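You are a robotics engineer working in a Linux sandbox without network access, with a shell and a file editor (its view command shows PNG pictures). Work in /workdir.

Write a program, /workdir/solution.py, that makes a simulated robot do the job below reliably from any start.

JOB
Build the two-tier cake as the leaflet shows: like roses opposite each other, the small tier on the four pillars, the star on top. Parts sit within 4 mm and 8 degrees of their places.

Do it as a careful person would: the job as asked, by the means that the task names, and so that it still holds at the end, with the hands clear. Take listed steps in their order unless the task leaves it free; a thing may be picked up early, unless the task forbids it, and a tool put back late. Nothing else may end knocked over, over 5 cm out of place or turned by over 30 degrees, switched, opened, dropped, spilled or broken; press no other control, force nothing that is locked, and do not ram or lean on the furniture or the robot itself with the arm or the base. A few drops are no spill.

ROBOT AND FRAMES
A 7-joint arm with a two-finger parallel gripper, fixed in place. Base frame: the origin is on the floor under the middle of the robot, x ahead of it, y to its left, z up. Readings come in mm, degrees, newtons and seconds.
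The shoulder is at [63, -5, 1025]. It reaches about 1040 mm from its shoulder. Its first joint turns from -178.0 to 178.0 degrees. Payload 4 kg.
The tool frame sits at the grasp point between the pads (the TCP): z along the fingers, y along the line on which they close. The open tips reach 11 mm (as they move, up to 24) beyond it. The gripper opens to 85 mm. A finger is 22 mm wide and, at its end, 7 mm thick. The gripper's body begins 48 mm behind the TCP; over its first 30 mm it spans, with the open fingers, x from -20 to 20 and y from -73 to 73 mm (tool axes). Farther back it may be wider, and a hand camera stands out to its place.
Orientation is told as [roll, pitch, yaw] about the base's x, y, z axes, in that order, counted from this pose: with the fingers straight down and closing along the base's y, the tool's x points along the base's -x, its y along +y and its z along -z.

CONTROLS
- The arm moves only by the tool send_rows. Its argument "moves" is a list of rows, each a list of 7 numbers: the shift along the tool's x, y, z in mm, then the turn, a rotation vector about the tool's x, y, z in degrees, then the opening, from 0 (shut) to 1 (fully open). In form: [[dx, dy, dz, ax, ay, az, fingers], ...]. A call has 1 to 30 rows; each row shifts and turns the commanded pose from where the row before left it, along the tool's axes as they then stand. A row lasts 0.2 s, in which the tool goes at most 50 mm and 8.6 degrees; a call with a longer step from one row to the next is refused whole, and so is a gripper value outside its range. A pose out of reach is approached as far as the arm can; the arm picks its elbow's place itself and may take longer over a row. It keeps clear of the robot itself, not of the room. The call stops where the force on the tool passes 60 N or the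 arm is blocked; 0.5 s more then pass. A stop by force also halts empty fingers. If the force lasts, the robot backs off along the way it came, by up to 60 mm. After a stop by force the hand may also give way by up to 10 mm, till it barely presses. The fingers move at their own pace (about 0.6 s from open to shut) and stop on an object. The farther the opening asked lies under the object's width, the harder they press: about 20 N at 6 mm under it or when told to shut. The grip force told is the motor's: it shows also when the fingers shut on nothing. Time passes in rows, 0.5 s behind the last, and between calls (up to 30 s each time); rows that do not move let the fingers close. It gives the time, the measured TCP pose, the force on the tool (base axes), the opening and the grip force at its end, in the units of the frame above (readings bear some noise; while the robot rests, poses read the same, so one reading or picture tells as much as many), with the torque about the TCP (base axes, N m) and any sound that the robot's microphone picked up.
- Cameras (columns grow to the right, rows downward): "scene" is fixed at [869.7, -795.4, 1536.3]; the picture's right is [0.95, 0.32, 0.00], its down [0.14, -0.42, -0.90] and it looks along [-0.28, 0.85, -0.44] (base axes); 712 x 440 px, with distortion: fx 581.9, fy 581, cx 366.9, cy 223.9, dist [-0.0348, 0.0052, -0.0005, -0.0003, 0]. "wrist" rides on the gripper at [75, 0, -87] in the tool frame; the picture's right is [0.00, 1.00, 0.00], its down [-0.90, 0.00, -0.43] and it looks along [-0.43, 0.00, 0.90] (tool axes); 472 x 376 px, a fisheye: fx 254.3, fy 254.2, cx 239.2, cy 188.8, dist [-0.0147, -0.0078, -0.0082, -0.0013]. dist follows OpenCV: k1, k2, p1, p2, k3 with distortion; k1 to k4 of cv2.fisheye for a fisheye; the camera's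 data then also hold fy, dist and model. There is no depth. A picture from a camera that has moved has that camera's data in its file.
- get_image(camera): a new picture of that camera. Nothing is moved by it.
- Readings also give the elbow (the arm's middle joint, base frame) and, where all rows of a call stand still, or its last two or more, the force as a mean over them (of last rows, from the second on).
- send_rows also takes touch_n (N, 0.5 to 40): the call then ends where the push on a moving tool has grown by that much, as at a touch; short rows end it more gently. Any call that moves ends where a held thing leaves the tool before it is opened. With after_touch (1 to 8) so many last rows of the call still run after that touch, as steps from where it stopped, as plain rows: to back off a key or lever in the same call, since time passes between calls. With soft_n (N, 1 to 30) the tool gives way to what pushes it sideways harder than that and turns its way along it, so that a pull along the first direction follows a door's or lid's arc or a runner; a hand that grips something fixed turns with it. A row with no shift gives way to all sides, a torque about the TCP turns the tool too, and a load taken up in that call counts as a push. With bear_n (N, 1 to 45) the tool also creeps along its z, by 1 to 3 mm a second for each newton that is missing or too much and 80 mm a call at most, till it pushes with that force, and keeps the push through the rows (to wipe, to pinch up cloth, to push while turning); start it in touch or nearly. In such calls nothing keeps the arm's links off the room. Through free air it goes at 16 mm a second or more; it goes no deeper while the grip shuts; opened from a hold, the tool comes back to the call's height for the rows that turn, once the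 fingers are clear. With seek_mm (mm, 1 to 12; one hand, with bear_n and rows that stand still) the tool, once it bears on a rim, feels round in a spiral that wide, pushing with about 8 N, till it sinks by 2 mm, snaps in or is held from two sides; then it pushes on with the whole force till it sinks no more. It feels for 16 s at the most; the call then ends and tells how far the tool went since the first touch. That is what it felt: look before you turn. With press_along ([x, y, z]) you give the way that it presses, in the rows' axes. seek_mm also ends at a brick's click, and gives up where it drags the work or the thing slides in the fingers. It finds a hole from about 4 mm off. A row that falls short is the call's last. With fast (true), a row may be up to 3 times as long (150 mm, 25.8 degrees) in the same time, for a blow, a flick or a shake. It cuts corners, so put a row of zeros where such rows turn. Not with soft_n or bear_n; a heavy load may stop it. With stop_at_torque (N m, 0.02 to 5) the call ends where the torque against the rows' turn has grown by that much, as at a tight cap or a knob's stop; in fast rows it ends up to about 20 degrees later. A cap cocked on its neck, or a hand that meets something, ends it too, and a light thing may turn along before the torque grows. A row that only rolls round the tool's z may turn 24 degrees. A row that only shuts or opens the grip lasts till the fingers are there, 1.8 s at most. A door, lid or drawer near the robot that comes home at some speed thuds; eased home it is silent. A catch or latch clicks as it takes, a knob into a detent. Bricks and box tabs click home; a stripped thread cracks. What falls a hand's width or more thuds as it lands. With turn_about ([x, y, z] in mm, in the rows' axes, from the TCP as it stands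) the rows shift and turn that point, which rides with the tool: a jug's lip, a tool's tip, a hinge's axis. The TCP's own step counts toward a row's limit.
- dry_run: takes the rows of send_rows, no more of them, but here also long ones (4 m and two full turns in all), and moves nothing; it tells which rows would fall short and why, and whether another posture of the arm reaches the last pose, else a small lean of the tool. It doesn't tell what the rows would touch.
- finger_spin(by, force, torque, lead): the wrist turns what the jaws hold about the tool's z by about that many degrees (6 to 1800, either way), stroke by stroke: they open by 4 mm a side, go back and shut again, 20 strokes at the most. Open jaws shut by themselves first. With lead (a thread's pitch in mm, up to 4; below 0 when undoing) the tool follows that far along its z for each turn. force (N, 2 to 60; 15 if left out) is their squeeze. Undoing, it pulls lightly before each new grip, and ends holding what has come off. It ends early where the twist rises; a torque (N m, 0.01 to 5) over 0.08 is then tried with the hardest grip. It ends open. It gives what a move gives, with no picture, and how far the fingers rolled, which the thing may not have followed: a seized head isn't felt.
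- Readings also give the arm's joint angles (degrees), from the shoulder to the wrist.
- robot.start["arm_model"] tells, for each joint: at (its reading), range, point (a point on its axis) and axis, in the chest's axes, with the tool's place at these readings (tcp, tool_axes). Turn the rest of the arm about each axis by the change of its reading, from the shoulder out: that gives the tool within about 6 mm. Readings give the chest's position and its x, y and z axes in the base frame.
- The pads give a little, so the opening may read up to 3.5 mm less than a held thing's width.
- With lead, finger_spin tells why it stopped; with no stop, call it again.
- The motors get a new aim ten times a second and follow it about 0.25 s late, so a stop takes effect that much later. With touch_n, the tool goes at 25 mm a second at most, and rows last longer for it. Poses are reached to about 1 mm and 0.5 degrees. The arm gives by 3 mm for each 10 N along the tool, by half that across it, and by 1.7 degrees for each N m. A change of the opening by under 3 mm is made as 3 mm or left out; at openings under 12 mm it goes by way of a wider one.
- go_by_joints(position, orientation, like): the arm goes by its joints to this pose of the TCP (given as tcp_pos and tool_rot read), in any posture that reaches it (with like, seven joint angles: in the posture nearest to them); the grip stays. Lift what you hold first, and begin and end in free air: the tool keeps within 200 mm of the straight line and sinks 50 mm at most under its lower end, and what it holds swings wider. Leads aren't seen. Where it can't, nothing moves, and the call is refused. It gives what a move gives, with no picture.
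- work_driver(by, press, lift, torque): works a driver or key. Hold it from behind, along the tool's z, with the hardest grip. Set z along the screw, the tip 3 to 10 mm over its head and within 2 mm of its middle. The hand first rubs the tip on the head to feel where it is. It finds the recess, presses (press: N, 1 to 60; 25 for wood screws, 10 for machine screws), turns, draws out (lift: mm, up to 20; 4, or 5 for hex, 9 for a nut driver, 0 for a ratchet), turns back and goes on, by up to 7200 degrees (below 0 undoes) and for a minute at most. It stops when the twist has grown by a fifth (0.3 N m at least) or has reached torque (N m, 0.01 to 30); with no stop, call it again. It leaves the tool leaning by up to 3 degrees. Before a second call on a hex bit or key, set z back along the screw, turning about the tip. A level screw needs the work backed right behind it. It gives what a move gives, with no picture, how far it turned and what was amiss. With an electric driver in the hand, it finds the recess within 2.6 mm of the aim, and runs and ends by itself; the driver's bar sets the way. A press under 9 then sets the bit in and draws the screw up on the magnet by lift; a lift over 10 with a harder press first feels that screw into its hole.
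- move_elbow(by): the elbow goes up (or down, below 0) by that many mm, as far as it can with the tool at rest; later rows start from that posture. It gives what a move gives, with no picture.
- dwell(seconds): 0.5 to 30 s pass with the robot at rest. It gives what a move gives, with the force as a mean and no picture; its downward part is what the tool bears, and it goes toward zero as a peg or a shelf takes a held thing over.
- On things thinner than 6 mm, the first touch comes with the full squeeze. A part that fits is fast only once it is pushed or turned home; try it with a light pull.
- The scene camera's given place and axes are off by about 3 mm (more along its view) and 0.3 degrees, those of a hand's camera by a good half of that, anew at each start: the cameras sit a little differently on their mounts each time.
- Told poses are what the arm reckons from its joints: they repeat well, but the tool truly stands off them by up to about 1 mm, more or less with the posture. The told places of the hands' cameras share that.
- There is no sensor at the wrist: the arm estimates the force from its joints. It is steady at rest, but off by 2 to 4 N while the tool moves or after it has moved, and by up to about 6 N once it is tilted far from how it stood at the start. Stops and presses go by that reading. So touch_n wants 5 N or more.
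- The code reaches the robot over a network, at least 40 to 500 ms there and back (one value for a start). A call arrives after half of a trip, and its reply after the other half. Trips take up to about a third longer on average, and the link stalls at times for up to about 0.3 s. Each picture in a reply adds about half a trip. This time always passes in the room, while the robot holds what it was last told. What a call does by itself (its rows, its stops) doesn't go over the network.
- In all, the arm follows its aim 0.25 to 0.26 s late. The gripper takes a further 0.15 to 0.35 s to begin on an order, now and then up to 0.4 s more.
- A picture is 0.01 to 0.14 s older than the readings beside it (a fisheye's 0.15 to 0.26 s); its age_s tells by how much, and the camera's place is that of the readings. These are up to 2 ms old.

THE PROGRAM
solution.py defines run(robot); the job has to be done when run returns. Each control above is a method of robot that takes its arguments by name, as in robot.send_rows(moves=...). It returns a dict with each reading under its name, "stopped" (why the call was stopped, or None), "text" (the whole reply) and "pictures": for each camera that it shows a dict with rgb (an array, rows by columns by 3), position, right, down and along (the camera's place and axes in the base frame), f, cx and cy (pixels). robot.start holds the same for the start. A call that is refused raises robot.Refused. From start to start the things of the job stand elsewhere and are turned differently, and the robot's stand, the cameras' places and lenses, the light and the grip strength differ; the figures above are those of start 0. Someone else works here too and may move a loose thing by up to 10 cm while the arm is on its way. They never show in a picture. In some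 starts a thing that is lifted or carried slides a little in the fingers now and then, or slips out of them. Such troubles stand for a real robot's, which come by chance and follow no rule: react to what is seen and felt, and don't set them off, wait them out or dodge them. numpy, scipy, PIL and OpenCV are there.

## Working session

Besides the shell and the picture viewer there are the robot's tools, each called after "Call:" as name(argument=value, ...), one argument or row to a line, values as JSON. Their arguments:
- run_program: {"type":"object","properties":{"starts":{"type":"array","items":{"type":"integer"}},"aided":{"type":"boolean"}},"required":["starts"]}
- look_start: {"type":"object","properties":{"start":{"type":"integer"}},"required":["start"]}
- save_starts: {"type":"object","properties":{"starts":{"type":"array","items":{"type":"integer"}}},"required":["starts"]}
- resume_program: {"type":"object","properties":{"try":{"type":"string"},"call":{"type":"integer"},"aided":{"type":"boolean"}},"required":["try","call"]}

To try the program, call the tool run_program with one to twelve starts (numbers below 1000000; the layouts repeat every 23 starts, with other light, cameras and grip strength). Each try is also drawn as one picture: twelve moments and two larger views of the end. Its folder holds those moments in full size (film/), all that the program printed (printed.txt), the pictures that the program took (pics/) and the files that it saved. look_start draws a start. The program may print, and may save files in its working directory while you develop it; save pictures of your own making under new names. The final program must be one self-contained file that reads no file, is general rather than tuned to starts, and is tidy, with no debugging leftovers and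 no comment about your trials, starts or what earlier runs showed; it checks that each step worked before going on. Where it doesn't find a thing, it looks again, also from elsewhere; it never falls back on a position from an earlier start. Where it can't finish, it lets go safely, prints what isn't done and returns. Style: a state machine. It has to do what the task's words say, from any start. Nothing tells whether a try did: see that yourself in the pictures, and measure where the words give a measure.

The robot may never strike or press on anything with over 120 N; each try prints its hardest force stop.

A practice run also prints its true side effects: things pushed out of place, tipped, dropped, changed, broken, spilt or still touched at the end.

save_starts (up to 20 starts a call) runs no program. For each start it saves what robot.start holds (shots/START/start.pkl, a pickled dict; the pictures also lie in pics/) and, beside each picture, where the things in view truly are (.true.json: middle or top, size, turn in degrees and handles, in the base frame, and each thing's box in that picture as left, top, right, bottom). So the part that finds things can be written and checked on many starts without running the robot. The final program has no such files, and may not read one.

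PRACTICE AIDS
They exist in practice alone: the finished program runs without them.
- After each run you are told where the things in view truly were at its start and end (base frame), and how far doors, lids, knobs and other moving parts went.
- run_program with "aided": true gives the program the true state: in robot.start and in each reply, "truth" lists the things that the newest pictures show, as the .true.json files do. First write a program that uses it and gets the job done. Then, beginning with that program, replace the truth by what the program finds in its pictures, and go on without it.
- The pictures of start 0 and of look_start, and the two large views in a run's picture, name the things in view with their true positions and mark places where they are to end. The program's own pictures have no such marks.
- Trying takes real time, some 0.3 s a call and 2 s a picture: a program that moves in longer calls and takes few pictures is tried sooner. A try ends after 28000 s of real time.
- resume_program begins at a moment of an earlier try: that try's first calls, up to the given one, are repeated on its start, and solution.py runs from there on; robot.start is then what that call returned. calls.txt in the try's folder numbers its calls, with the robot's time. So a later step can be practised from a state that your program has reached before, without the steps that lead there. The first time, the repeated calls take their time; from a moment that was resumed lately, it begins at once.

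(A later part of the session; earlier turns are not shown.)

```bash
cd /workdir; cat src/h_job.py src/z_run.py dev/hooks.py dev/run.py
```

```text
# --------------------------------------------------------------------------------------
# The job
# --------------------------------------------------------------------------------------
State = enum.Enum("State", "SURVEY CHOOSE FIND PICK PUSH LAY INSERT CHECK REACH_TIER LIFT_TIER SET_TIER "
                           "CHECK_TIER NUDGE_TIER RECOVER FINISH DONE")
Step = namedtuple("Step", "name kind colour hole")
Part = namedtuple("Part", "kind colour pose")

# The leaflet's steps. Holes count as in CAKE_HOLES; the star's plane holds the yellow roses.
STEPS = [Step("back pink rose", ROSE, "pink", 1), Step("left yellow rose", ROSE, "yellow", 2),
         Step("right yellow rose", ROSE, "yellow", 0), Step("front pink rose", ROSE, "pink", 3),
         Step("back left pillar", PILLAR, None, 5), Step("back right pillar", PILLAR, None, 4),
         Step("front left pillar", PILLAR, None, 6), Step("front right pillar", PILLAR, None, 7),
         Step("small tier", TIER, None, None), Step("star", STAR, None, None)]
GUIDED = {ROSE: 20.0, PILLAR: 48.0, STAR: 28.0}      # how deep a tip goes while it is held
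ENTERED = 10.0                                       # from this depth on it is surely in its hole
HOLE_SIZE = {ROSE: ROSE_HOLE, PILLAR: PILLAR_HOLE, STAR: STAR_HOLE}
CLEAR_OUTLINE, FAINT_OUTLINE = 0.3, 0.22
MOST_TROUBLES, MOST_LAYINGS, MOST_NUDGES = 10, 7, 6  # for one step
MOST_ATTEMPTS = 3                                    # to insert a rose with one hold


class Job:
    def __init__(self, robot):
        self.arm = Arm(robot)
        self.planner = Planner(self.arm)
        self.things = self.planner.things
        self.cake = self.bench = self.tier = None
        self.parts = {}                     # the loose parts by name
        self.names = (f"part {number}" for number in itertools.count())
        self.done = []
        self.hops = []                      # the postures passed on the way round the mast
        self.step = self.target = self.load = self.places = self.carry = self.lost_at = None
        self.troubles = self.attempts = self.layings = self.nudges = 0

    def run(self):
        state = State.SURVEY
        while state is not State.DONE:
            try:
                state = getattr(self, state.name.lower())()
            except (Trouble, self.arm.robot.Refused) as trouble:
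                print(f"{self.step.name if self.step else 'survey'}: {trouble}")
                self.troubles += 1
                state = State.FINISH if self.troubles > MOST_TROUBLES + 2 else State.RECOVER

    # ---- looking ------------------------------------------------------------------------
    def look_from(self, eye, target):
        """A view of the target from about there, as a list that is empty if there is none."""
        pose = self.planner.viewpoint(eye, target, self.load)
        if pose is None or not self.planner.try_travel(pose, self.load):
            return []
        return [self.arm.look()]

    def look_round(self, target, height, radius, count=3):
        """Views of the target from a circle above it; from new sides after each trouble."""
        first = bearing(self.arm.kinematics.outward(target)) + 60 + 50 * self.troubles
        eyes = target + height * Z + radius * heading(first + np.arange(count) * 360 / count)
        return [view for eye in eyes for view in self.look_from(eye, target)]

    def look_over(self, spots):
        """Views from high above these spots of the bench."""
        return [view for spot in self.bench.apply(flat(spots))
                for view in self.look_from(spot + 300 * Z, spot)]

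    # ---- what is where ------------------------------------------------------------------
    def on_counter(self, point, slack=0.0):
        x, y, z = self.bench.local(point)
        return COUNTER_END < x < 440 and COUNTER_FRONT - slack < y < 330 and abs(z - 62) < 60 + slack

    def beside_cake(self, point):
        return self.on_counter(point) and self.cake.local(point)[0] < -BOARD_RADIUS - 20

    def at_rest(self, head, slack):
        """Whether a rose with its head about there would lie on something."""
        gap = min(solid.distance(head) for name in ("counter", "rack", "cake", "fountain kit")
                  for solid in self.things[name])
        return self.on_counter(head, slack) and abs(gap - ROSE_RADIUS) < 8 + slack

    def rose_shows(self, name, view):
        """Whether the rose's colour fills its head's place, as far as nothing hides that."""
        _, colour, pose = self.parts[name]
        points = facing(view, pose.p).apply(np.concatenate([ring(3, 16), ring(7, 16)]))
        points = points[view.sees(points) & self.planner.in_sight(view.eye, points, name)]
        return len(points) < 12 or np.percentile(view.sample(tint(view, colour), points), 35) > 3

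    def hole(self, step):
        """The mouth of the hole that the step's part goes into."""
        if step.kind is STAR:
            return self.tier.p + TIER_HEIGHT * Z
        return self.cake.apply(CAKE_HOLES[step.hole])

    def seat(self, step):
        """The pose in which the step's part is to end."""
        if step.kind is TIER:
            return self.cake.shifted((PILLAR_BASE - PILLAR_CAP) * Z)
        return upright(step.kind, self.hole(step) - SEATED[step.kind] * Z, self.cake.R[:, 0])

    def note(self, part):
        """Enters a loose part, in place of an earlier entry for it."""
        for name, known in list(self.parts.items()):
            if known.kind is part.kind and length(known.pose.p - part.pose.p) < 20:
                self.forget(name)
        name = next(self.names)
        self.parts[name], self.things[name] = part, part.kind.solids(part.pose)
        return name

    def forget(self, name):
        self.parts.pop(name, None)
        self.things.pop(name, None)

    def note_cake(self, cake):
        self.cake, self.things["cake"] = cake, cake_solids(cake)
        for step in self.done:
            if step.hole is not None:
                self.things[step.name] = step.kind.solids(self.seat(step))

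    def note_tier(self, tier):
        self.tier, self.things["small tier"] = tier, TIER.solids(tier)

    def note_roses(self, views):
        """Enters the loose roses that the views show, and returns their names."""
        for name, (kind, _, pose) in list(self.parts.items()):
            steep = [view for view in views if angle_between(view.eye - pose.p, Z) < 40
                     and view.sees(pose.p + ring(ROSE_RADIUS, 8)).all()]
            if kind is ROSE and len(steep) > 1 and not any(self.rose_shows(name, view) for view in steep):
                self.forget(name)
        seated = [self.seat(step).p for step in self.done if step.kind is ROSE]
        names, floors = [], self.bench.p[2] + np.array([0.0, RACK_HEIGHT, CAKE_HEIGHT])
        for colour in ("pink", "yellow"):
            for head in find_heads(views, colour, self.at_rest):
                if any(length(head - place) < 12 for place in seated):
                    continue
                pose = lying_rose(views, colour, head, floors)
                for standing in in_sockets(ROSE, self.bench):
                    if length(head - standing.p) < 7:
                        pose = standing.shifted((head - standing.p) * [1, 1, 0])
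                if pose is not None:
                    names.append(self.note(Part(ROSE, colour, pose)))
        return names

    def candidates(self):
        """The known parts that fit the step: the one that was handled last, then the nearest."""
        names = [name for name, part in self.parts.items()
                 if (part.kind, part.colour) == (self.step.kind, self.step.colour)]
        return sorted(names, key=lambda name: (name != self.target,
                                               length(self.parts[name].pose.p - self.cake.p)))

    # ---- survey -------------------------------------------------------------------------
    def survey(self):
        """Finds the large tier, calibrates the camera on it and maps the bench."""
        self.things.clear()
        self.parts.clear()
        self.things["mast"] = [Cylinder(np.r_[MAST, 0], Z, MAST_RADIUS, 0, 2000)]
        self.things["counter"] = [Cylinder(np.zeros(3), Z, 3000, 0, COUNTER_HEIGHT + 160)]
        views, cake = self.survey_cake()
        counter = cake.p[2] - CAKE_HEIGHT
        bench = find_rack(views, counter, cake)
        for angle in (-35, -55, 35, 55):
            if bench is None:
                spot = cake.turned(Z, angle, self.arm.kinematics.shoulder).p
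                views += self.look_from(spot + 280 * Z, spot)
                bench = find_rack(views, counter, cake)
        if bench is None:
            raise Trouble("the rack is not in sight")
        self.bench = bench
        self.note_cake(nearest_quarter(cake, bench.yaw))
        leaflet = find_leaflet(views, bench, cake)
        if leaflet is None:
            raise Trouble("the leaflet is not in sight")
        self.things.update(fixtures(bench), leaflet=leaflet_solids(leaflet))

        near = [view for x, y in ((-90, -70), (100, -70), (100, 130), (-90, 130))
                for view in self.look_from(bench.apply([x, y, 310]), bench.apply([x, 0.8 * y, 0]))]
        self.bench = bench = refine_rack(views + near, bench) or bench
        self.things.update(fixtures(bench))
        for kind in (PILLAR, STAR):
            for pose in in_sockets(kind, bench):
                self.note(Part(kind, None, pose))
        self.note_roses(near)
        self.locate_tier(views)
        self.troubles = 0
        return State.CHOOSE

    def survey_cake(self):
        """Views of the large tier from many sides, and its pose."""
        arm, planner, views = self.arm, self.planner, []
        home = planner.home().turned(Z, 15.0 * self.troubles, arm.kinematics.shoulder)
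        for angle in (0, 35, -35, 70, -70, 105, -105):
            if planner.try_travel(home.turned(Z, angle, arm.kinematics.shoulder)):
                views.append(arm.look())
                cake = find_cake(views[-1], COUNTER_HEIGHT + CAKE_HEIGHT)
                if cake is not None:
                    break
        else:
            raise Trouble("the large tier is not in sight")
        outward = arm.kinematics.outward(cake.p)
        for distance, tilt, swing, twist in ((220, 15, 0, 0), (240, 15, 0, 80), (240, 15, 0, -80),
                                             (230, 42, 0, 0), (250, 35, -60, -50), (250, 35, 60, 50)):
            way = turn(Z, swing + 10 * self.troubles) @ outward
            rotation = axes(-Z * cos(tilt) + way * sin(tilt), way) @ turn(Z, twist)
            sight = unit(rotation @ arm.camera.R @ [0, -0.2, 1])
            pose = Pose(cake.p - distance * sight - rotation @ arm.camera.p, rotation)
            if np.isfinite(planner.costs([[pose]], arm.opening, 5, 6)[0]) and planner.try_travel(pose):
                views.append(arm.look())
        cake, misfit = calibrate(views, cake)
        if misfit > 1.5:
            raise Trouble("the pictures of the large tier disagree")
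        return views, cake

    def locate_tier(self, views):
        """Enters the small tier on its stand, from these views or else from new ones."""
        base, left = self.bench.p[2] + STAND_HEIGHT, self.bench.local(self.cake.p)[0] - 230
        tier = find_tier(views, base, self.bench.yaw, self.beside_cake)
        for spot in itertools.product((left, left - 90), (0, 110)):
            if tier is None:
                views = views + self.look_over([spot])
                tier = find_tier(views, base, self.bench.yaw, self.beside_cake)
        if tier is None:
            raise Trouble("the small tier is not in sight")
        self.note_tier(tier)
        self.things["stand"] = [Cylinder(tier.p, Z, STAND_RADIUS + 4, -STAND_HEIGHT, 0)]

    def choose(self):
        """Takes up the leaflet's next step."""
        step = next((step for step in STEPS if step not in self.done), None)
        if step != self.step:
            self.step, self.troubles, self.layings = step, 0, 0
        if step is None or self.troubles > MOST_TROUBLES or self.layings > MOST_LAYINGS:
            return State.FINISH
        return State.REACH_TIER if step.kind is TIER else State.FIND

    # ---- roses, pillars and star --------------------------------------------------------
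    def find(self):
        """Settles on a part for the present step and, if it lies loose, measures its pose."""
        self.arm.grip(FULL_OPENING)
        if self.lost_at is not None:
            place, self.lost_at = np.r_[self.lost_at[:2], self.bench.p[2]], None
            self.note_parts(self.look_round(place, 300, 90, 4))
        if not self.candidates():
            shift = 35 * (self.troubles % 3)
            self.note_parts(self.look_over(np.array(SEARCH_SPOTS) - shift * (self.troubles > 0)))
        if not self.candidates():
            raise Trouble("no such part is in sight")
        self.target = self.candidates()[0]
        if self.step.kind is ROSE:
            place = self.parts[self.target].pose.p
            views = self.look_round(place, 230, 80)
            self.forget(self.target)
            seen = [name for name in self.note_roses(views) if name in self.candidates()]
            if not seen:
                self.lost_at = place
                raise Trouble("the part is not where it was")
            self.target = min(seen, key=lambda name: length(self.parts[name].pose.p - place))
            if length(self.parts[self.target].pose.p - place) > 40:
                raise Trouble("the part is not where it was")
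        return State.PICK

    def note_parts(self, views):
        self.note_roses(views)

    def plan_pick(self):
        """The cost, tool pose and load with which to take the target, or None: to insert it, or
        else to lay it down at one of self.places."""
        planner, name = self.planner, self.target
        kind, _, pose = self.parts[name]
        plan, self.places = planner.plan_pick(name, pose, TO_INSERT[kind],
                                              lambda load: self.insert_options(load)[1].min()), None
        if kind in TO_LAY and (plan is None or plan[0] > 3.5 + 1.5 * self.layings):
            places = planner.resting_places(name, kind, self.bench)
            other = planner.plan_pick(name, pose, TO_LAY[kind], lambda load: planner.lay_options(
                name, load, places[:12] + places[12::8])[1].min())
            if other is not None and (plan is None or other[0] < plan[0]):
                plan, self.places = other, places
        return plan

    def pick(self):
        """Makes sure that the part is still there, takes it and lifts it."""
        arm, part, plan = self.arm, self.parts[self.target], self.plan_pick()
        if plan is None:
            return State.PUSH
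        note('cost', round(plan[0], 1))
        _, grasp, load = plan
        arm.grip(load.opening)
        self.planner.travel(grasp.shifted(-APPROACH * grasp.axis))
        if not self.shows(part, arm.look()):
< truncated lines 288-501 >
...sture(self.hops.pop())
        home = planner.home(self.cake.p)
        arm.jump(home, arm.kinematics.solve(*stacked([home]))[0][0])
        self.carry = None

    def reach_tier(self):
        """Measures the small tier and brings the level hand beside its plate."""
        arm = self.arm
        arm.grip(FULL_OPENING)
        self.locate_tier(self.look_round(self.tier.p + 25 * Z, 210, 40))
        postures = [Kinematics(arm.robot.start, 90.0, 0.0, behind) for behind in (False, True)]
        arm.grip(WEDGE_STAGES[0][0])
        carries = self.planner.carries(postures, self.tier, self.seat(self.step))
        for carry in itertools.islice(carries, 6):
            note(carry.wedge, carry.kinematics.behind, round(carry.seat.yaw))
            onward = [carry.wedge.tool(self.tier, *stage) for stage in WEDGE_STAGES[::2]]
            onward += carry.way_over[::4] + [carry.wedge.tool(carry.seat, *RELEASE), carry.way_out[0]]
            if (self.enter_gate(carry) and arm.reaches(carry.way_in)
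                    and arm.glide(carry.way_in, step=25.0, swing=4.0) and arm.reaches(onward)):
                return State.LIFT_TIER
            self.leave_gate()
        raise Trouble("the plate can not be reached")

    def wedge_stages(self, stages):
        for stage in stages:
            if stage[0] != self.arm.asked:
                self.arm.grip(stage[0])
            self.arm.straight(self.carry.wedge.tool(self.tier, *stage), step=1.5, swing=1.0)

    def wedge_plate(self):
        """Closes the fingers on the tipped plate, at more tilt if they press too little or much."""
        self.wedge_stages(WEDGE_STAGES[1:])
        for tilt in WEDGE_TILT + np.array([0.0, 1.5, 3.0]):
            self.wedge_stages([(WEDGE_STAGES[-1][0], tilt), (WEDGE_GAP, tilt)])
            note('closed', tilt, self.arm.opening, self.arm.squeeze)
            if MOST_SQUEEZE / 2 < self.arm.squeeze < MOST_SQUEEZE - 1.5:
                return
        raise Trouble(f"the fingers press the plate with {self.arm.squeeze} N")

    def lift_tier(self):
        """Wedges the plate between the fingers and lifts the tier off its stand."""
        arm, carry = self.arm, self.carry
        seen, score = fit_outline([arm.look()], TIER_SHAPE, self.tier, (3, 3, 1.5, 0.3, 0.3, 0.1))
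        note('side', seen.p - self.tier.p, round(score, 2))
        if score < max(0.46 - 0.05 * self.troubles, CLEAR_OUTLINE) or length(seen.p - self.tier.p) > 6:
            raise Trouble("the small tier has moved")
        self.tier = Pose(seen.p, self.tier.R)
        entry = carry.wedge.tool(self.tier, *WEDGE_STAGES[0]).shifted(-1.5 * carry.wedge.way(self.tier))
        if not arm.feel(line(arm.aim, entry, 4.0), 8):
            raise Trouble("the fingers met something")
        self.load = carry.wedge.load()
        self.wedge_plate()
        arm.straight(arm.aim.shifted(TIER_LIFT * Z), step=4.0)
        if arm.squeeze > MOST_SQUEEZE:
            raise Trouble(f"the fingers press the plate with {arm.squeeze} N")
        expected = self.droop()
        self.measure_hold(arm.look())
        if self.droop() > MOST_DROOP + self.troubles:
            raise Trouble("the small tier hangs too steeply")
        if self.droop() > expected + 3:
            way = self.planner.way_over(carry.kinematics, arm.aim, carry.seat, self.load)
            if way is not None and arm.reaches(way):
                self.carry = carry._replace(way_over=way)
            elif self.droop() > expected + 7:
                raise Trouble("there is no way for the small tier as it hangs")
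        return State.SET_TIER

    def droop(self):
        return angle_between(self.arm.aim.times(self.load.hold).axis, Z)

    def measure_hold(self, view):
        """Measures how the tier hangs, counted from the commanded pose."""
        tier, score = fit_outline([view], TIER_SHAPE, self.arm.aim.times(self.load.hold),
                                  (3, 3, 1.5, 4, 4, 0.1), view.tool)
        note('hold', tier.apply(26 * Z), round(angle_between(tier.axis, Z), 1), round(score, 2), self.arm.squeeze, self.arm.opening)
        if score < CLEAR_OUTLINE:
            raise Trouble("the small tier does not hang in the fingers as it should")
        self.load = self.load._replace(hold=self.arm.aim.inverse().times(tier))

    def set_tier(self):
        """Lowers the plate's far hole over its peg, then tips the plate down onto the others."""
        arm, carry = self.arm, self.carry
        if not arm.glide(carry.way_over, step=12.0, swing=2.0):
            raise Trouble("the arm did not arrive over the pillars")
        for _ in range(2):
            view = arm.look()
            self.measure_hold(view)
            cake, score = fit_outline([view], PILLARS_SHAPE, self.cake, (2, 2, 1.5, 0.1, 0.1, 0.1))
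            note('pillars', cake.p - self.cake.p, round(score, 2))
            seat = carry.seat.shifted((cake.p - self.cake.p) * (score > FAINT_OUTLINE))
            tool = perching_tool(seat, self.load.hold, arm.aim)
            arm.straight(tool.shifted(17.0 * Z), step=3.0, swing=1.0)
        self.set_down(seat)
        way_out = carry.way_out[0].p - carry.wedge.tool(carry.seat, *RELEASE).p
        arm.straight(arm.aim.shifted(way_out), step=5.0)
        self.leave_gate()
        return State.CHECK_TIER

    def set_down(self, seat):
        """Perches the plate's far side, then lowers its near side on the opened lower finger."""
        arm = self.arm
        tool = perching_tool(seat, self.load.hold, arm.aim)
        arm.straight(tool.shifted(3.5 * Z), step=1.5, swing=1.0)
        tier, lower = tool.times(self.load.hold), -np.sign(tool.R[2, 1]) * Y
        borne = tier.local(tool.apply(finger_tip(WEDGE_GAP) * Z + self.load.width / 2 * lower))
        for opening, share in ((15.0, 0.35), (RELEASE[0], 0.0)):
            arm.grip(opening)
            place = perched(seat, unit(Z + share * (tier.axis - Z))).apply(borne * [1, 1, 0])
            fingertip = finger_tip(opening) * Z + opening / 2 * lower
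            arm.straight(Pose(place - tool.R @ fingertip, tool.R), step=1.5)
        self.load = None
        self.note_tier(seat)
        arm.straight(arm.aim.shifted(-2.5 * Z))

    def check_tier(self):
        """Makes sure that the plate lies on the pillars' caps."""
        seat = nearest_quarter(self.seat(self.step), self.tier.yaw)
        self.arm.grip(FULL_OPENING)
        views = self.look_round(seat.p + TIER_HEIGHT * Z, 170, 70)
        tier, score = fit_outline(views, TIER_SHAPE, seat.shifted(4 * Z), (4, 4, 5, 4, 4, 0.1))
        note('seat', tier.p - seat.p, round(angle_between(tier.axis, Z), 1), round(score, 2))
        if score < FAINT_OUTLINE:
            raise Trouble("the small tier does not show on the pillars")
        self.note_tier(tier)
        if length(tier.p - seat.p) > 3.5 or tier.p[2] > seat.p[2] + 2.2 or angle_between(tier.axis, Z) > 2.2:
            return State.NUDGE_TIER if self.nudges < MOST_NUDGES else State.FINISH
        self.done.append(self.step)
        return State.CHOOSE

    def nudge_tier(self):
        """Pushes the plate's rim back where it stands out, so that its holes find the pegs."""
        arm, seat = self.arm, self.seat(self.step)
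        self.nudges += 1
        way = unit((self.tier.p - seat.p) * [1, 1, 0])
        rim = seat.p + (PLATE_RADIUS + FINGER_WIDTH / 2 - min(0.6 * self.nudges, 2.0)) * way
        options = [[Pose(rim + (finger_tip(0) - 5) * Z + offset, axes(-Z, side * way))
                    for offset in (18 * way + 70 * Z, 18 * way, 0 * way)] for side in (1, -1)]
        costs = self.planner.costs(options, 0, 3, 10, ignored=["small tier"])
        if np.isinf(costs.min()):
            raise Trouble("the plate's rim can not be reached")
        above, beside, end = options[costs.argmin()]
        arm.grip(0)
        self.planner.travel(above)
        if arm.feel(line(above, beside, 5.0), 8):
            arm.feel(line(beside, end, 1.0), 6)
        arm.follow(line(arm.aim, beside, 5.0) + line(beside, above, 10.0))
        return State.CHECK_TIER

    def put_tier_back(self):
        """Returns the tier to its stand, if it is held, and draws the fingers away from it."""
        arm, carry = self.arm, self.carry
        if self.load is not None:
            here = int(np.argmin([length(pose.p - arm.aim.p) for pose in carry.way_over]))
            if here > 2:
                arm.glide(carry.way_over[here::-1], step=12.0, swing=2.0)
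            self.wedge_stages([(arm.asked, 9.0)] + WEDGE_STAGES[-2::-1])
            self.load = None
        if length(arm.aim.p - carry.way_in[-1].p) < 100:
            arm.straight(carry.way_in[-1], step=5.0)
        self.leave_gate()

    # ---- when a step has not worked -----------------------------------------------------
    def recover(self):
        """Brings the hand back into free air and tells where to begin again."""
        arm = self.arm
        arm.look()
        if self.step is None:
            return State.SURVEY if self.troubles < 4 else State.FINISH
        if self.carry is not None:
            self.put_tier_back()
        elif self.step.kind is TIER:
            if self.tier.p[2] > self.cake.p[2] and self.troubles <= MOST_TROUBLES:
                return State.CHECK_TIER
        elif self.load is not None and arm.opening > self.load.width / 2:
            tip = arm.aim.times(self.load.hold).apply(self.load.kind.tip * Z)
            if tip[2] < self.hole(self.step)[2] + 40:
                arm.straight(arm.aim.shifted(35 * Z), step=8.0)
            if self.places is None and (self.attempts < MOST_ATTEMPTS or self.load.kind not in TO_LAY):
                return State.INSERT if self.troubles <= MOST_TROUBLES else State.FINISH
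            self.places = self.planner.resting_places(self.target, self.load.kind, self.bench)
            return State.LAY
        else:
            if self.load is not None:
                self.lost_at, self.load = arm.aim.apply(self.load.hold.p), None
            if self.planner.gaps([arm.aim], arm.opening)[0] < 20:
                arm.grip(max(arm.asked, arm.opening + SPARE_OPENING))
                self.draw_back()
        return State.CHOOSE

    def finish(self):
        """Lets go of what is held, lifts the hand clear and tells what is not done."""
        arm = self.arm
        try:
            if self.carry is not None:
                self.put_tier_back()
            if self.load is not None:
                arm.straight(arm.aim.shifted((self.bench.p[2] - arm.aim.p[2]) * Z), touch_n=6)
                self.let_go()
                self.draw_back()
            self.planner.try_travel(self.planner.home())
        except (Trouble, arm.robot.Refused) as trouble:
            print(f"clearing the hand: {trouble}")
        missing = [step.name for step in STEPS if step not in self.done]
        print("Not done: " + ", ".join(missing) if missing else "The cake is built.")
        return State.DONE


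def run(robot):
    Job(robot).run()


# ===== development hooks =====
import pickle as _pk
np.set_printoptions(precision=1, suppress=True, linewidth=200)
_LOG = []
_STATE = {'call': 0, 'truth': None, 'tag': ''}
class _Spy:
    def __init__(s, robot): s._r = robot; s.start = robot.start; s.Refused = robot.Refused
    def __getattr__(s, name):
        f = getattr(s._r, name)
        def call(**k):
            _STATE['call'] += 1
            o = f(**k)
            if 'truth' in o: _STATE['truth'] = o['truth']
            if name == 'dry_run':
                if 'fall short' in o['text']: note('   dry:', o['text'][:260])
            elif name != 'get_image':
                _STATE['last'] = {a: b for a, b in o.items() if a not in ('pictures', 'truth')}
                _CALLS.append('%d %s n=%s %s t=%s p=%s r=%s F=%s T=%s w=%s g=%s j=%s %s %s' % (_STATE['call'], name, len(k.get('moves', [])), {a: b for a, b in k.items() if a != 'moves'}, o.get('time_s'), o.get('tcp_pos'), o.get('tool_rot'), o.get('ft_force'), o.get('ft_torque'), o.get('grip_width'), o.get('grip_force'), o.get('joint angles'), o.get('stopped'), [l for l in o['text'].split('\n') if l.split(':')[0] not in _STD]))
                extra = [l for l in o['text'].split('\n') if l.split(':')[0] not in _STD and 'joints allow' not in l and 'mean force' not in l and 'stops so far' not in l and not l.startswith('stopped')]
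                if o.get('stopped') or extra: print('   call', _STATE['call'], (o.get('stopped') or '')[:70], extra, o.get('ft_force'))
            return o
        return call
_CALLS = []
_STD = ('time_s', 'tcp_pos', 'tool_rot', 'ft_force', 'ft_torque', 'grip_width', 'grip_force', 'joint angles', 'elbow', 'chest position', 'chest axes')
_look = Arm.look
def _spy_look(self):
    v = _look(self)
    import inspect
    v.tag = _STATE['tag'] or '/'.join(f.function for f in inspect.stack()[1:4][::-1])
    v.n = len(_LOG)
    _LOG.append(dict(tag=v.tag, call=_STATE['call'], rgb=v.rgb.astype(np.uint8), told=tuple(v.told), tool=tuple(v.tool), opening=v.opening, focal=v.focal, centre=v.centre, lens=v.lens, mount=self.mount.copy(), truth=_STATE['truth'], last=_STATE.get('last'), hold=(lambda l: l and tuple(l.hold))(getattr(_STATE.get('job'),'load',None)), step=(lambda x: x and x.name)(getattr(_STATE.get('job'),'step',None))))
    return v
Arm.look = _spy_look
def _save():
    for i in range(0, len(_LOG), 60): _pk.dump(_LOG[i:i + 60], open('views%02d.pkl' % (i // 60), 'wb'))
    open('moves.txt', 'w').write('\n'.join(_CALLS))
import time as _time, traceback as _tb
_SKIP = globals().get('_SKIP', ())
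def _wrap(name):
    f = getattr(Job, name)
    def g(self):
        t = _time.process_time(); c = _STATE['call']; n = len(_LOG); r = None
        try:
            r = f(self); return r
        finally:
            l = self.load; x = ''
            if l is not None: x = 'hold %s ax %s w %s' % (l.hold.p, l.hold.axis.round(2).tolist(), self.arm.opening)
            if name in ('find',) and self.target in self.parts: p = self.parts[self.target].pose; x = '%s tilt %.0f' % (self.bench.local(p.p), angle_between(p.axis, -Z))
            _NOTES.append('%s/%s c%d v%d-%d cpu%.0f t%s %s' % (self.step.name if self.step else '', name, c, n, len(_LOG), _time.process_time() - t, (_STATE.get('last') or {}).get('time_s'), x))
    setattr(Job, name, g)
_NOTES = []
for _s in State:
    if hasattr(Job, _s.name.lower()): _wrap(_s.name.lower())
_print = print
def print(*a):
    _NOTES.append('      ' + ' '.join(map(str, a))); _print(*a)
def note(*a): _NOTES.append('      ' + ' '.join(map(str, a)))
def run(robot):
    job = Job(_Spy(robot)); _STATE['job'] = job
    for s in _SKIP: STEPS.remove([x for x in STEPS if x.name == s][0])
    try: job.run()
    except Exception: print(_tb.format_exc()[-1500:])
    finally:
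        _save(); open('notes.txt', 'w').write('\n'.join(_NOTES) + '\n')
        _pk.dump(dict(cake=job.cake and tuple(job.cake), bench=job.bench and tuple(job.bench), tier=job.tier and tuple(job.tier), mount=job.arm.mount), open('job.pkl', 'wb'))
```

```bash
cd /workdir; sed -n 278,505p src/h_job.py
```

```text
    def pick(self):
        """Makes sure that the part is still there, takes it and lifts it."""
        arm, part, plan = self.arm, self.parts[self.target], self.plan_pick()
        if plan is None:
            return State.PUSH
        note('cost', round(plan[0], 1))
        _, grasp, load = plan
        arm.grip(load.opening)
        self.planner.travel(grasp.shifted(-APPROACH * grasp.axis))
        if not self.shows(part, arm.look()):
            raise Trouble("the part has moved")
        if not arm.feel(line(arm.aim, grasp, 5.0), 8):
            raise Trouble("the fingers met something")
        for asked in (max(load.width - 7, 0), 0):
            arm.grip(asked)
            if not max(asked + 1.5, 0.58 * load.width) < arm.opening < 1.42 * load.width:
                raise Trouble(f"the fingers shut to {arm.opening} mm")
        self.load, self.attempts = load.squared(), 0
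        self.forget(self.target)
        arm.straight(arm.aim.shifted(lift(grasp, load)), step=8.0)
        self.check_load()
        return State.INSERT if self.places is None else State.LAY

    def push(self):
        """Pushes a rose that the fingers can't get round to where there is more room."""
        arm, name, part = self.arm, self.target, self.parts[self.target]
        lying = part.kind is ROSE and part.pose.p[2] < self.bench.p[2] + RACK_HEIGHT
        plan = self.planner.plan_push(name, part.pose) if lying else None
        if plan is None:
            self.target = self.candidates()[-1]
            raise Trouble("the part can not be reached")
        above, behind, end = plan
        arm.grip(0)
        self.planner.travel(above)
        if not self.shows(part, arm.look()):
            raise Trouble("the part has moved")
        if not arm.feel(line(above, behind, 5.0), 8):
            raise Trouble("the fingers met something")
        arm.feel(line(behind, end, 4.0), 8)
        way, reached = unit(end.p - behind.p), arm.aim.apply(finger_tip(0) * Z)
        arm.straight(arm.aim.shifted(-5 * way))
        self.draw_back()
        self.forget(name)
        pushed = part.pose.shifted(max((reached - part.pose.p) @ way + 22, 0) * way)
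        self.target, self.layings = self.note(part._replace(pose=pushed)), self.layings + 1
        return State.CHOOSE

    def shows(self, part, view):
        """Whether the view bears out the part's pose. A pillar or star that is gone is forgotten."""
        if part.kind is ROSE:
            return self.rose_shows(self.target, view)
        socket = part.pose.apply((part.kind.tip - SOCKET_DEPTH) * Z)
        score = fit_outline([view], part.kind.shape, part.pose, (2, 2, 0.5, 1.5, 1.5, 3), floor=socket[2])[1]
        note('there', round(score, 2), dark_spot(view, socket, HOLE_SIZE[part.kind]))
        if score < CLEAR_OUTLINE and dark_spot(view, socket, HOLE_SIZE[part.kind]) is not None:
            self.lost_at = part.pose.p
            self.forget(self.target)
        return self.target in self.parts

    def check_load(self):
        if self.arm.opening < self.load.width / 2:
            raise Trouble("the part has left the fingers")

    def let_go(self):
        self.arm.grip(self.load.opening)
        self.load = None

    def draw_back(self):
        self.arm.straight(self.arm.aim.shifted(-APPROACH * self.arm.aim.axis), step=10.0)

    def lay(self):
        """Puts the part down where it can be taken up better."""
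        arm, load = self.arm, self.load
        tools, costs = self.planner.lay_options(self.target, load, self.places)
        if np.isinf(costs.min()):
            raise Trouble("there is no place to put the part down")
        tool = tools[costs.argmin()]
        self.planner.travel(tool.shifted(0.7 * lift(tool, load)), load)
        self.check_load()
        arm.feel(line(arm.aim, tool, 5.0), 6)
        self.let_go()
        self.draw_back()
        self.target = self.note(Part(load.kind, self.step.colour, tool.times(load.hold)))
        self.layings += 1
        return State.CHOOSE

    def insert_options(self, load):
        return self.planner.insert_options(load, self.hole(self.step), GUIDED[load.kind],
                                           self.cake.R[:, 0])

    def held_part(self, view, hole):
        """The pose of the part in the hand, over that hole."""
        kind, guess = self.load.kind, view.tool.times(self.load.hold)
        icing = (hole, TIER_RADIUS - 8) if kind is STAR else (self.cake.p, CAKE_RADIUS - 8)
        part = held_rose(view, guess) if kind is ROSE \
            else swung_to(guess, kind, view.eye, held_tip(view, kind, guess, hole, icing))
        if part is None:
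            raise Trouble("the part's tip does not show")
        return part

    def insert_tool(self, hole):
        """The tool pose for the hole, best with icing behind the tip; another at each attempt."""
        tools, costs = self.insert_options(self.load)
        if np.isinf(costs.min()):
            raise Trouble("the hole can not be reached with this hold")
        sights = unit([(hole - tool.apply(self.arm.camera.p)) * [1, 1, 0] for tool in tools])
        outward = np.maximum(sights @ unit(hole - self.cake.p), 0) * (self.load.kind is PILLAR)
        detours = np.abs(self.planner.detours(tools) - 0.3 * (self.attempts % 3))
        best = (costs + 0.5 * outward + detours / (1 if self.attempts else 3)).argmin()
        return tools[best], sights[best]

    def insert(self):
        """Guides the tip into its hole along the line of sight, lowers the part and lets go."""
        arm, kind, hole = self.arm, self.step.kind, self.hole(self.step)
        try:
            tool, sight = self.insert_tool(hole)
        finally:
            self.attempts += 1
        across = tool.times(self.load.hold).R[:, 0]
        hover = HOVER * Z + ((18 if kind is PILLAR else 11) - 6 * (self.attempts % 2)) * sight
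        self.planner.travel(tool.shifted(hover), self.load)
        for _ in range(4):
            self.check_load()
            view = arm.look()
            hole = dark_spot(view, hole, HOLE_SIZE[kind], 5.0)
            if hole is None:
                self.relocate_cake()
                raise Trouble("the hole is not where it was")
            part = self.held_part(view, hole)
            note('tilt', angle_between(part.axis, -Z).round(1), 'hole', hole - self.hole(self.step))
            if angle_between(part.axis, -Z) < 130 / kind.tip:
                break
            tool = upright(kind, hole, across).times(part.inverse()).times(view.tool)
            arm.straight(tool.shifted(hover), step=8.0, swing=3.0)
        else:
            raise Trouble("the part does not come upright")

        tip = part.apply(kind.tip * Z)
        mouth, sight = arm.aim.shifted(hole - tip), unit(tip - view.eye)
        path = line(arm.aim, mouth.shifted(-9 * sight), 5.0)
        path += line(path[-1], mouth.shifted(2.5 * sight), 2.5) + [mouth.shifted(2.5 * sight)]
        path += line(path[-1], mouth.shifted(-7 * Z), 2.0)
        path += line(path[-1], mouth.shifted(-GUIDED[kind] * Z), 4.0)
        arm.feel(path, 5)
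        self.check_load()
        note('depth', round(mouth.p[2] - arm.pose.p[2], 1))
        if mouth.p[2] - arm.pose.p[2] < ENTERED:
            raise Trouble("the part does not go into its hole")
        if kind is ROSE:
            shown = stem_area(arm.look(), arm.aim.times(self.load.hold)) / stem_area(view, part)
            note('stem', round(shown, 2))
            if shown > 0.85:
                self.attempts = MOST_ATTEMPTS
                raise Trouble("the stem has missed its hole")
        self.let_go()
        return State.CHECK

    def relocate_cake(self):
        """Looks whether the large tier still stands where it stood."""
        for view in self.look_round(self.cake.p, 330, 60, 2):
            cake = find_cake(view, self.cake.p[2], self.cake.yaw)
            if cake is not None and length(cake.p - self.cake.p) > 3:
                self.note_cake(cake)

    def seated_part(self, views, seat):
        """The pose of the step's part, standing in its hole at or over its seat; or None."""
        kind = self.step.kind
        if kind is ROSE:
            return standing_rose(views, self.step.colour, seat)
        part, score = fit_outline(views, kind.shape, seat, (1, 1, 6, 1.5, 1.5, 6 if kind is STAR else 0.1),
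                                  floor=self.hole(self.step)[2])
        note('score', round(score, 2))
        return part if score > (CLEAR_OUTLINE if len(views) == 1 else FAINT_OUTLINE) else None

    def check(self):
        """Makes sure that the step's part sits in its place; if it sits badly, takes it again."""
        step, seat = self.step, self.seat(self.step)
        self.things[step.name] = step.kind.solids(seat)
        views = [self.arm.look()]
        self.draw_back()
        part = self.seated_part(views, seat)
        note('seated', part and part.p - seat.p)
        if part is None or not sits_well(part, seat):
            views += self.look_round(seat.p, 130, 100)
            part = self.seated_part(views, seat)
            note('seated again', part and part.p - seat.p)
        if part is not None and sits_well(part, seat):
            self.done.append(step)
            return State.CHOOSE
        del self.things[step.name]
        if part is None:
            self.lost_at = seat.p
            raise Trouble("the part is not in its hole")
        self.target, self.layings = self.note(Part(step.kind, step.colour, part)), self.layings + 1
        return State.FINISH if self.layings > MOST_LAYINGS else State.PICK

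    # ---- the small tier -----------------------------------------------------------------
    def take_posture(self, joints):
        """Goes to these joint angles, high in free air: by the joints, or else by rows."""
        arm, kinematics = self.arm, self.carry.kinematics
        if arm.hop(joints):
            return True
        path = self.planner.level_route(kinematics, arm.aim, Pose(*kinematics.tools(joints)), arm.opening)
        return path is not None and arm.reaches(path) and arm.glide(path, step=25.0, swing=4.0)

    def enter_gate(self, carry):
        """Takes the posture in which the hand lies level for that carry; False if it can't."""
        self.planner.reset_posture(None)
        self.carry = carry
        for joints in ROUND_THE_MAST * carry.kinematics.behind:
            if not self.take_posture(joints):
                return False
            self.hops.append(joints)
        return self.take_posture(carry.gate)

    def leave_gate(self):
        """Goes back from a level pose, clear of the plate, to the usual posture."""
        arm, planner, carry = self.arm, self.planner, self.carry
        top = Pose(*carry.kinematics.tools(carry.gate))
        if arm.aim.p[2] < top.p[2] - 60 and arm.aim.gap(top)[1] < 120:
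            path = planner.level_route(carry.kinematics, arm.aim, top, arm.opening)
            arm.glide(path or line(arm.aim, arm.aim.shifted(150 * Z)), step=25.0, swing=4.0)
        while self.hops:
            self.take_posture(self.hops.pop())
        home = planner.home(self.cake.p)
        arm.jump(home, arm.kinematics.solve(*stacked([home]))[0][0])
        self.carry = None
```

```bash
cd /workdir; cat t46.py fake.py ed.py; cat t44.py
```

```text
from t44 import *
import cv2
def case(s,x,y,d,tilt=90):
    P,B,cake,tier,R=world(s)
    for k in list(P.things):
        if k[0]=='r' and k!='rack': del P.things[k]
    r=along_axis(B.apply([x,y,13.3]),heading(np.float64(d-45))*sin(tilt)-Z*cos(tilt)); P.things['r']=ROSE.solids(r)
    if P.room(r.apply(np.outer([0,15,28,40],Z)),['r','counter']).__sub__([12,2,2,1]).min()<0: return
    out=plan(P,B,'r',r,TO_LAY[ROSE],P.resting_places('r',ROSE,B))
    if 'NONE' in out or float(out.split('cost')[1].split()[0])>8.5:
        t0=time.process_time(); p=P.plan_push('r',r)
        out+=' | push '+('NONE' if p is None else '%s->%s axis %s'%(B.local(p[1].apply(24.7*Z)).round(),B.local(p[2].apply(24.7*Z)).round(),(p[1].axis@B.R).round(1)))+' t%.0f'%(time.process_time()-t0)
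    print(s,(x,y,d,tilt),out,flush=True)
if __name__=='__main__':
    if sys.argv[1]=='0':
        for c in [(12,145,-56,-111),(12,145,-14,90,76),(21,62,34,135,73),(3,145,10,-90),(5,145,-30,90,72),(6,145,40,90,72),(1,0,34,0,72),(1,60,34,180,72),(1,112,34,170,72)]: case(*c)
    else:
        g=np.random.default_rng(int(sys.argv[1]))
        for i in range(int(sys.argv[2])):
            x,y=[(g.uniform(-150,150),g.uniform(34,60)),(g.uniform(-150,220),g.uniform(-120,-95)),(g.uniform(143,150),g.uniform(-90,90)),(g.uniform(-190,-143),g.uniform(-100,60))][g.integers(4)]
            case(int(g.integers(23)),round(x),round(y),round(g.uniform(-180,180)),int(g.choice([90,90,72])))
from offline import *
import types
def fakejob(run, done=0):
    from t5 import load
    J=pickle.load(open('runs/'+run+'/job.pkl','rb')); V=views(run)
    st=load(int(run.split('start')[1])%23)
    job=Job(types.SimpleNamespace(start=st,Refused=Exception)); job.bench=Pose(*J['bench']); job.done=STEPS[:done]; job.step=STEPS[done]
    job.things['mast']=[Cylinder(np.r_[MAST,0],Z,MAST_RADIUS,0,2000)]
    job.note_cake(Pose(*J['cake'])); job.things.update(fixtures(job.bench))
    lf=find_leaflet(V[:7],job.bench,job.cake)
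    if lf: job.things['leaflet']=leaflet_solids(lf)
    for kind in (PILLAR,STAR):
        for pose in in_sockets(kind,job.bench): job.note(Part(kind,None,pose))
    job.arm.aim=job.planner.home(job.bench.p); job.arm.opening=85
    return job,V
def sub(path, old, new):
    path = '/workdir/src/' + {'a':'a_head','b':'b_cam','c':'c_model','d':'d_arm','e':'e_see','f':'f_parts','g':'g_plan','h':'h_job'}[path] + '.py'
    s = open(path).read()
    assert s.count(old) == 1, (path, old, s.count(old))
    open(path, 'w').write(s.replace(old, new))
def between(path, start, end, new):
    path = '/workdir/src/' + {'a':'a_head','b':'b_cam','c':'c_model','d':'d_arm','e':'e_see','f':'f_parts','g':'g_plan','h':'h_job'}[path] + '.py'
    s = open(path).read()
    assert s.count(start) == 1, (start, s.count(start))
    a = s.index(start); b = s.index(end, a + 1) if end else len(s)
    open(path, 'w').write(s[:a] + new + s[b:])
from t5 import *
import lib
def tight(p): return p[1]<68 and p[2]<25
def plan(P,B,n,r,choices,places):
    t0=time.process_time()
    pl=P.plan_pick(n,r,choices,lambda l:P.lay_options(n,l,places[:12]+places[12::8])[1].min())
    if pl is None: return 'NONE t%.0f'%(time.process_time()-t0)
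    l=pl[2]; al=28*(l.width==5)
    return 'slant %d skew %d at %s w%d tilt %d cost %.1f t%.0f'%(angle_between(l.hold.axis,Z),np.degrees(np.arcsin(l.hold.axis[1])).round(),l.hold.apply([0,0,al]).round(),l.width,angle_between(pl[1].axis,-Z),pl[0],time.process_time()-t0)
if __name__=='__main__':
  for s in map(int,sys.argv[1:]):
    P,B,cake,tier,R=world(s)
    for i,(c,r) in enumerate(R):
        if tight(B.local(r.p)):
            n='r%d'%i; places=P.resting_places(n,ROSE,B)
            print(s,B.local(r.p).round(),'dir %d tilt %d:'%(wrap(bearing(r.axis)+45),angle_between(r.axis,-Z)),plan(P,B,n,r,TO_LAY[ROSE],places),flush=True)
```

```bash
cd /workdir; ls runs | tail -12; ls runs/045_start12 runs/045_start12/pics | head -40; cat runs/045_start12/notes.txt | head -70; cat sv.py mv.py
```

```text
043_start13
043_start16
044_start0
044_start13
045_start0
045_start10
045_start11
045_start12
045_start13
045_start16
045_start8
045_start9
runs/045_start12:
calls.txt
film
film.png
job.pkl
moves.txt
notes.txt
pics
printed.txt
solution.py
views00.pkl
views01.pkl

runs/045_start12/pics:
000_scene.json
000_scene.png
000_wrist.json
000_wrist.png
004_wrist.json
004_wrist.png
007_wrist.json
007_wrist.png
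016_wrist.json
016_wrist.png
020_wrist.json
020_wrist.png
023_wrist.json
023_wrist.png
027_wrist.json
027_wrist.png
029_wrist.json
029_wrist.png
032_wrist.json
032_wrist.png
036_wrist.json
036_wrist.png
040_wrist.json
040_wrist.png
044_wrist.json
044_wrist.png
         call 5  ['out of reach, approached as far as the arm can: row 10 (row 10: joint 1 at its end (1 is at the shoulder); short by 5.0 mm and 0.0 degrees)'] [-2.0, -1.8, 1.2]
         dry: would fall short: row 9, 17, 21 (row 9: joint 1 at its end (1 is at the shoulder); short by 2.0 mm and 3.0 degrees; another posture of the arm reaches the last pose)
/survey c0 v0-6 cpu1 t37.2 
      survey: the pictures of the large tier disagree
/recover c22 v6-7 cpu0 t38.8 
/survey c24 v7-18 cpu4 t80.3 
back pink rose/choose c57 v18-18 cpu0 t80.3 
back pink rose/find c57 v18-21 cpu0 t90.0 [-39.  214.7  13.3] tilt 93
back pink rose/pick c67 v21-22 cpu7 t109.1 hold [ 0.  0. 20.] ax [-0.87, 0.0, -0.5] w 26.0
back pink rose/lay c75 v22-22 cpu1 t119.8 
back pink rose/choose c80 v22-22 cpu0 t119.8 
back pink rose/find c80 v22-25 cpu0 t131.4 [-116.9  109.    13.3] tilt 91
back pink rose/pick c90 v25-26 cpu4 t148.3 hold [ 0.  0. 16.] ax [-1.0, 0.0, 0.0] w 25.5
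back pink rose/lay c98 v26-26 cpu1 t160.5 
back pink rose/choose c103 v26-26 cpu0 t160.5 
back pink rose/find c103 v26-29 cpu1 t174.8 [ 3.  96.2 13.3] tilt 90
back pink rose/pick c113 v29-30 cpu1 t189.5 hold [-3.  0. 19.] ax [0.47, 0.0, 0.88] w 25.2
      tilt 0.3 hole [-0.   0.9 -0. ]
      pushed 0 [-1.7 -1.4  0.9] 0.9
      depth 20.6
back pink rose/insert c121 v30-32 cpu0 t200.4 
      seated [0.  0.  1.3]
back pink rose/check c127 v32-33 cpu0 t202.5 
left yellow rose/choose c129 v33-33 cpu0 t202.5 
left yellow rose/find c129 v33-36 cpu1 t214.3 [ 46.2 211.1  13.3] tilt 75
left yellow rose/pick c139 v36-37 cpu5 t232.6 hold [ 0.  0. 23.] ax [-1.0, 0.0, 0.0] w 25.5
left yellow rose/lay c147 v37-37 cpu1 t242.5 
left yellow rose/choose c152 v37-37 cpu0 t242.5 
left yellow rose/find c152 v37-40 cpu1 t256.6 [-0.7 91.8 13.3] tilt 90
left yellow rose/pick c162 v40-41 cpu1 t272.1 hold [-3.  0. 19.] ax [0.47, 0.0, 0.88] w 25.5
      tilt 1.8 hole [-0.4  0.6 -0. ]
      pushed 0 [-1.4 -0.1 -0.2] 3.1
      depth 19.9
left yellow rose/insert c170 v41-43 cpu1 t282.4 
      seated [0.  0.  0.7]
left yellow rose/check c176 v43-44 cpu0 t284.5 
right yellow rose/choose c178 v44-44 cpu0 t284.5 
right yellow rose/find c178 v44-47 cpu1 t296.5 [  78.4 -107.3   13.3] tilt 94
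right yellow rose/pick c188 v47-48 cpu6 t315.8 hold [ 0.  0. 19.] ax [-1.0, 0.0, 0.0] w 26.8
right yellow rose/lay c196 v48-48 cpu3 t333.4 
right yellow rose/choose c202 v48-48 cpu0 t333.4 
right yellow rose/find c202 v48-51 cpu1 t347.8 [ 2.4 84.8 13.3] tilt 90
right yellow rose/pick c212 v51-52 cpu4 t364.2 hold [ 0.  0. 16.] ax [1.0, 0.0, 0.0] w 25.2
right yellow rose/lay c220 v52-52 cpu1 t372.7 
right yellow rose/choose c225 v52-52 cpu0 t372.7 
right yellow rose/find c225 v52-55 cpu1 t385.9 [-3.1 82.9 13.3] tilt 89
right yellow rose/pick c235 v55-56 cpu0 t399.9 hold [-3.  0. 19.] ax [0.47, 0.0, 0.88] w 25.2
      tilt 0.4 hole [ 0.4  0.2 -0. ]
      pushed 0 [-0.1  0.9 -0.1] -0.4
      depth 20.3
right yellow rose/insert c243 v56-58 cpu0 t410.3 
      seated [0.  0.  1.3]
right yellow rose/check c249 v58-59 cpu0 t412.5 
front pink rose/choose c251 v59-59 cpu0 t412.5 
front pink rose/find c251 v59-62 cpu1 t425.4 [146.  -57.5  13.3] tilt 92
         call 269 stopped in row 7: the held thing left the tool; the commanded pose is  [] [-0.4, -0.2, -0.5]
front pink rose/pick c261 v62-63 cpu6 t444.6 hold [ 0.  0. 28.] ax [-0.33, 0.89, -0.31] w 3.5
      front pink rose: the part has left the fingers
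front pink rose/recover c269 v63-64 cpu0 t449.4 
front pink rose/choose c273 v64-64 cpu0 t449.4 
front pink rose/find c273 v64-71 cpu1 t473.5 [145.  -13.7  13.3] tilt 76
front pink rose/pick c295 v71-71 cpu5 t473.5 
      front pink rose: the part can not be reached
front pink rose/recover c295 v71-72 cpu0 t480.6 
front pink rose/choose c297 v72-72 cpu0 t480.6 
front pink rose/find c297 v72-75 cpu1 t492.9 [145.3 -14.8  13.4] tilt 80
front pink rose/pick c307 v75-75 cpu6 t492.9 
      front pink rose: the part can not be reached
front pink rose/recover c307 v75-76 cpu0 t500.4 
front pink rose/choose c309 v76-76 cpu0 t500.4 
# usage: sv.py run i j k-l ...  -> sheet of logged views
from offline import *
import sys
a=sys.argv[1:]; V=views(a[0]); idx=[]; kw=dict(cols=3,scale=1.0); cr=None
for s in a[1:]:
    if s.startswith('c='): kw['cols']=int(s[2:])
    elif s.startswith('s='): kw['scale']=float(s[2:])
    elif s.startswith('r='): cr=int(s[2:])
    elif '-' in s: x,y=map(int,s.split('-')); idx+=range(x,min(y+1,len(V)))
    else: idx.append(int(s))
ims=[bgr(V[i]) if cr is None else crop(V[i],V[i].tool.apply([5,0,45]),cr) for i in idx]
sheet(ims,labels=['%d %s'%(i,V[i].tag.split('/')[-1]) for i in idx],**kw)
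import sys,re,glob
d=glob.glob('runs/%s*'%sys.argv[1])[0]; a,b=int(sys.argv[2]),int(sys.argv[3])
for l in open(d+'/moves.txt'):
    n=int(l.split()[0])
    if a<=n<=b:
        l=re.sub(r' j=\[[^\]]*\]','',l); l=re.sub(r"\['mean force.*",'',l).replace('send_rows ','').replace('{} ','').replace(', ',',')
        if len(sys.argv)<5: l=re.sub(r' T=\[[^\]]*\]','',l)
        print(l.strip()[:175])
```

```bash
cd /workdir; python3 sv.py 045_start12 59-64 s=1.1
```

```text
(no output)
```

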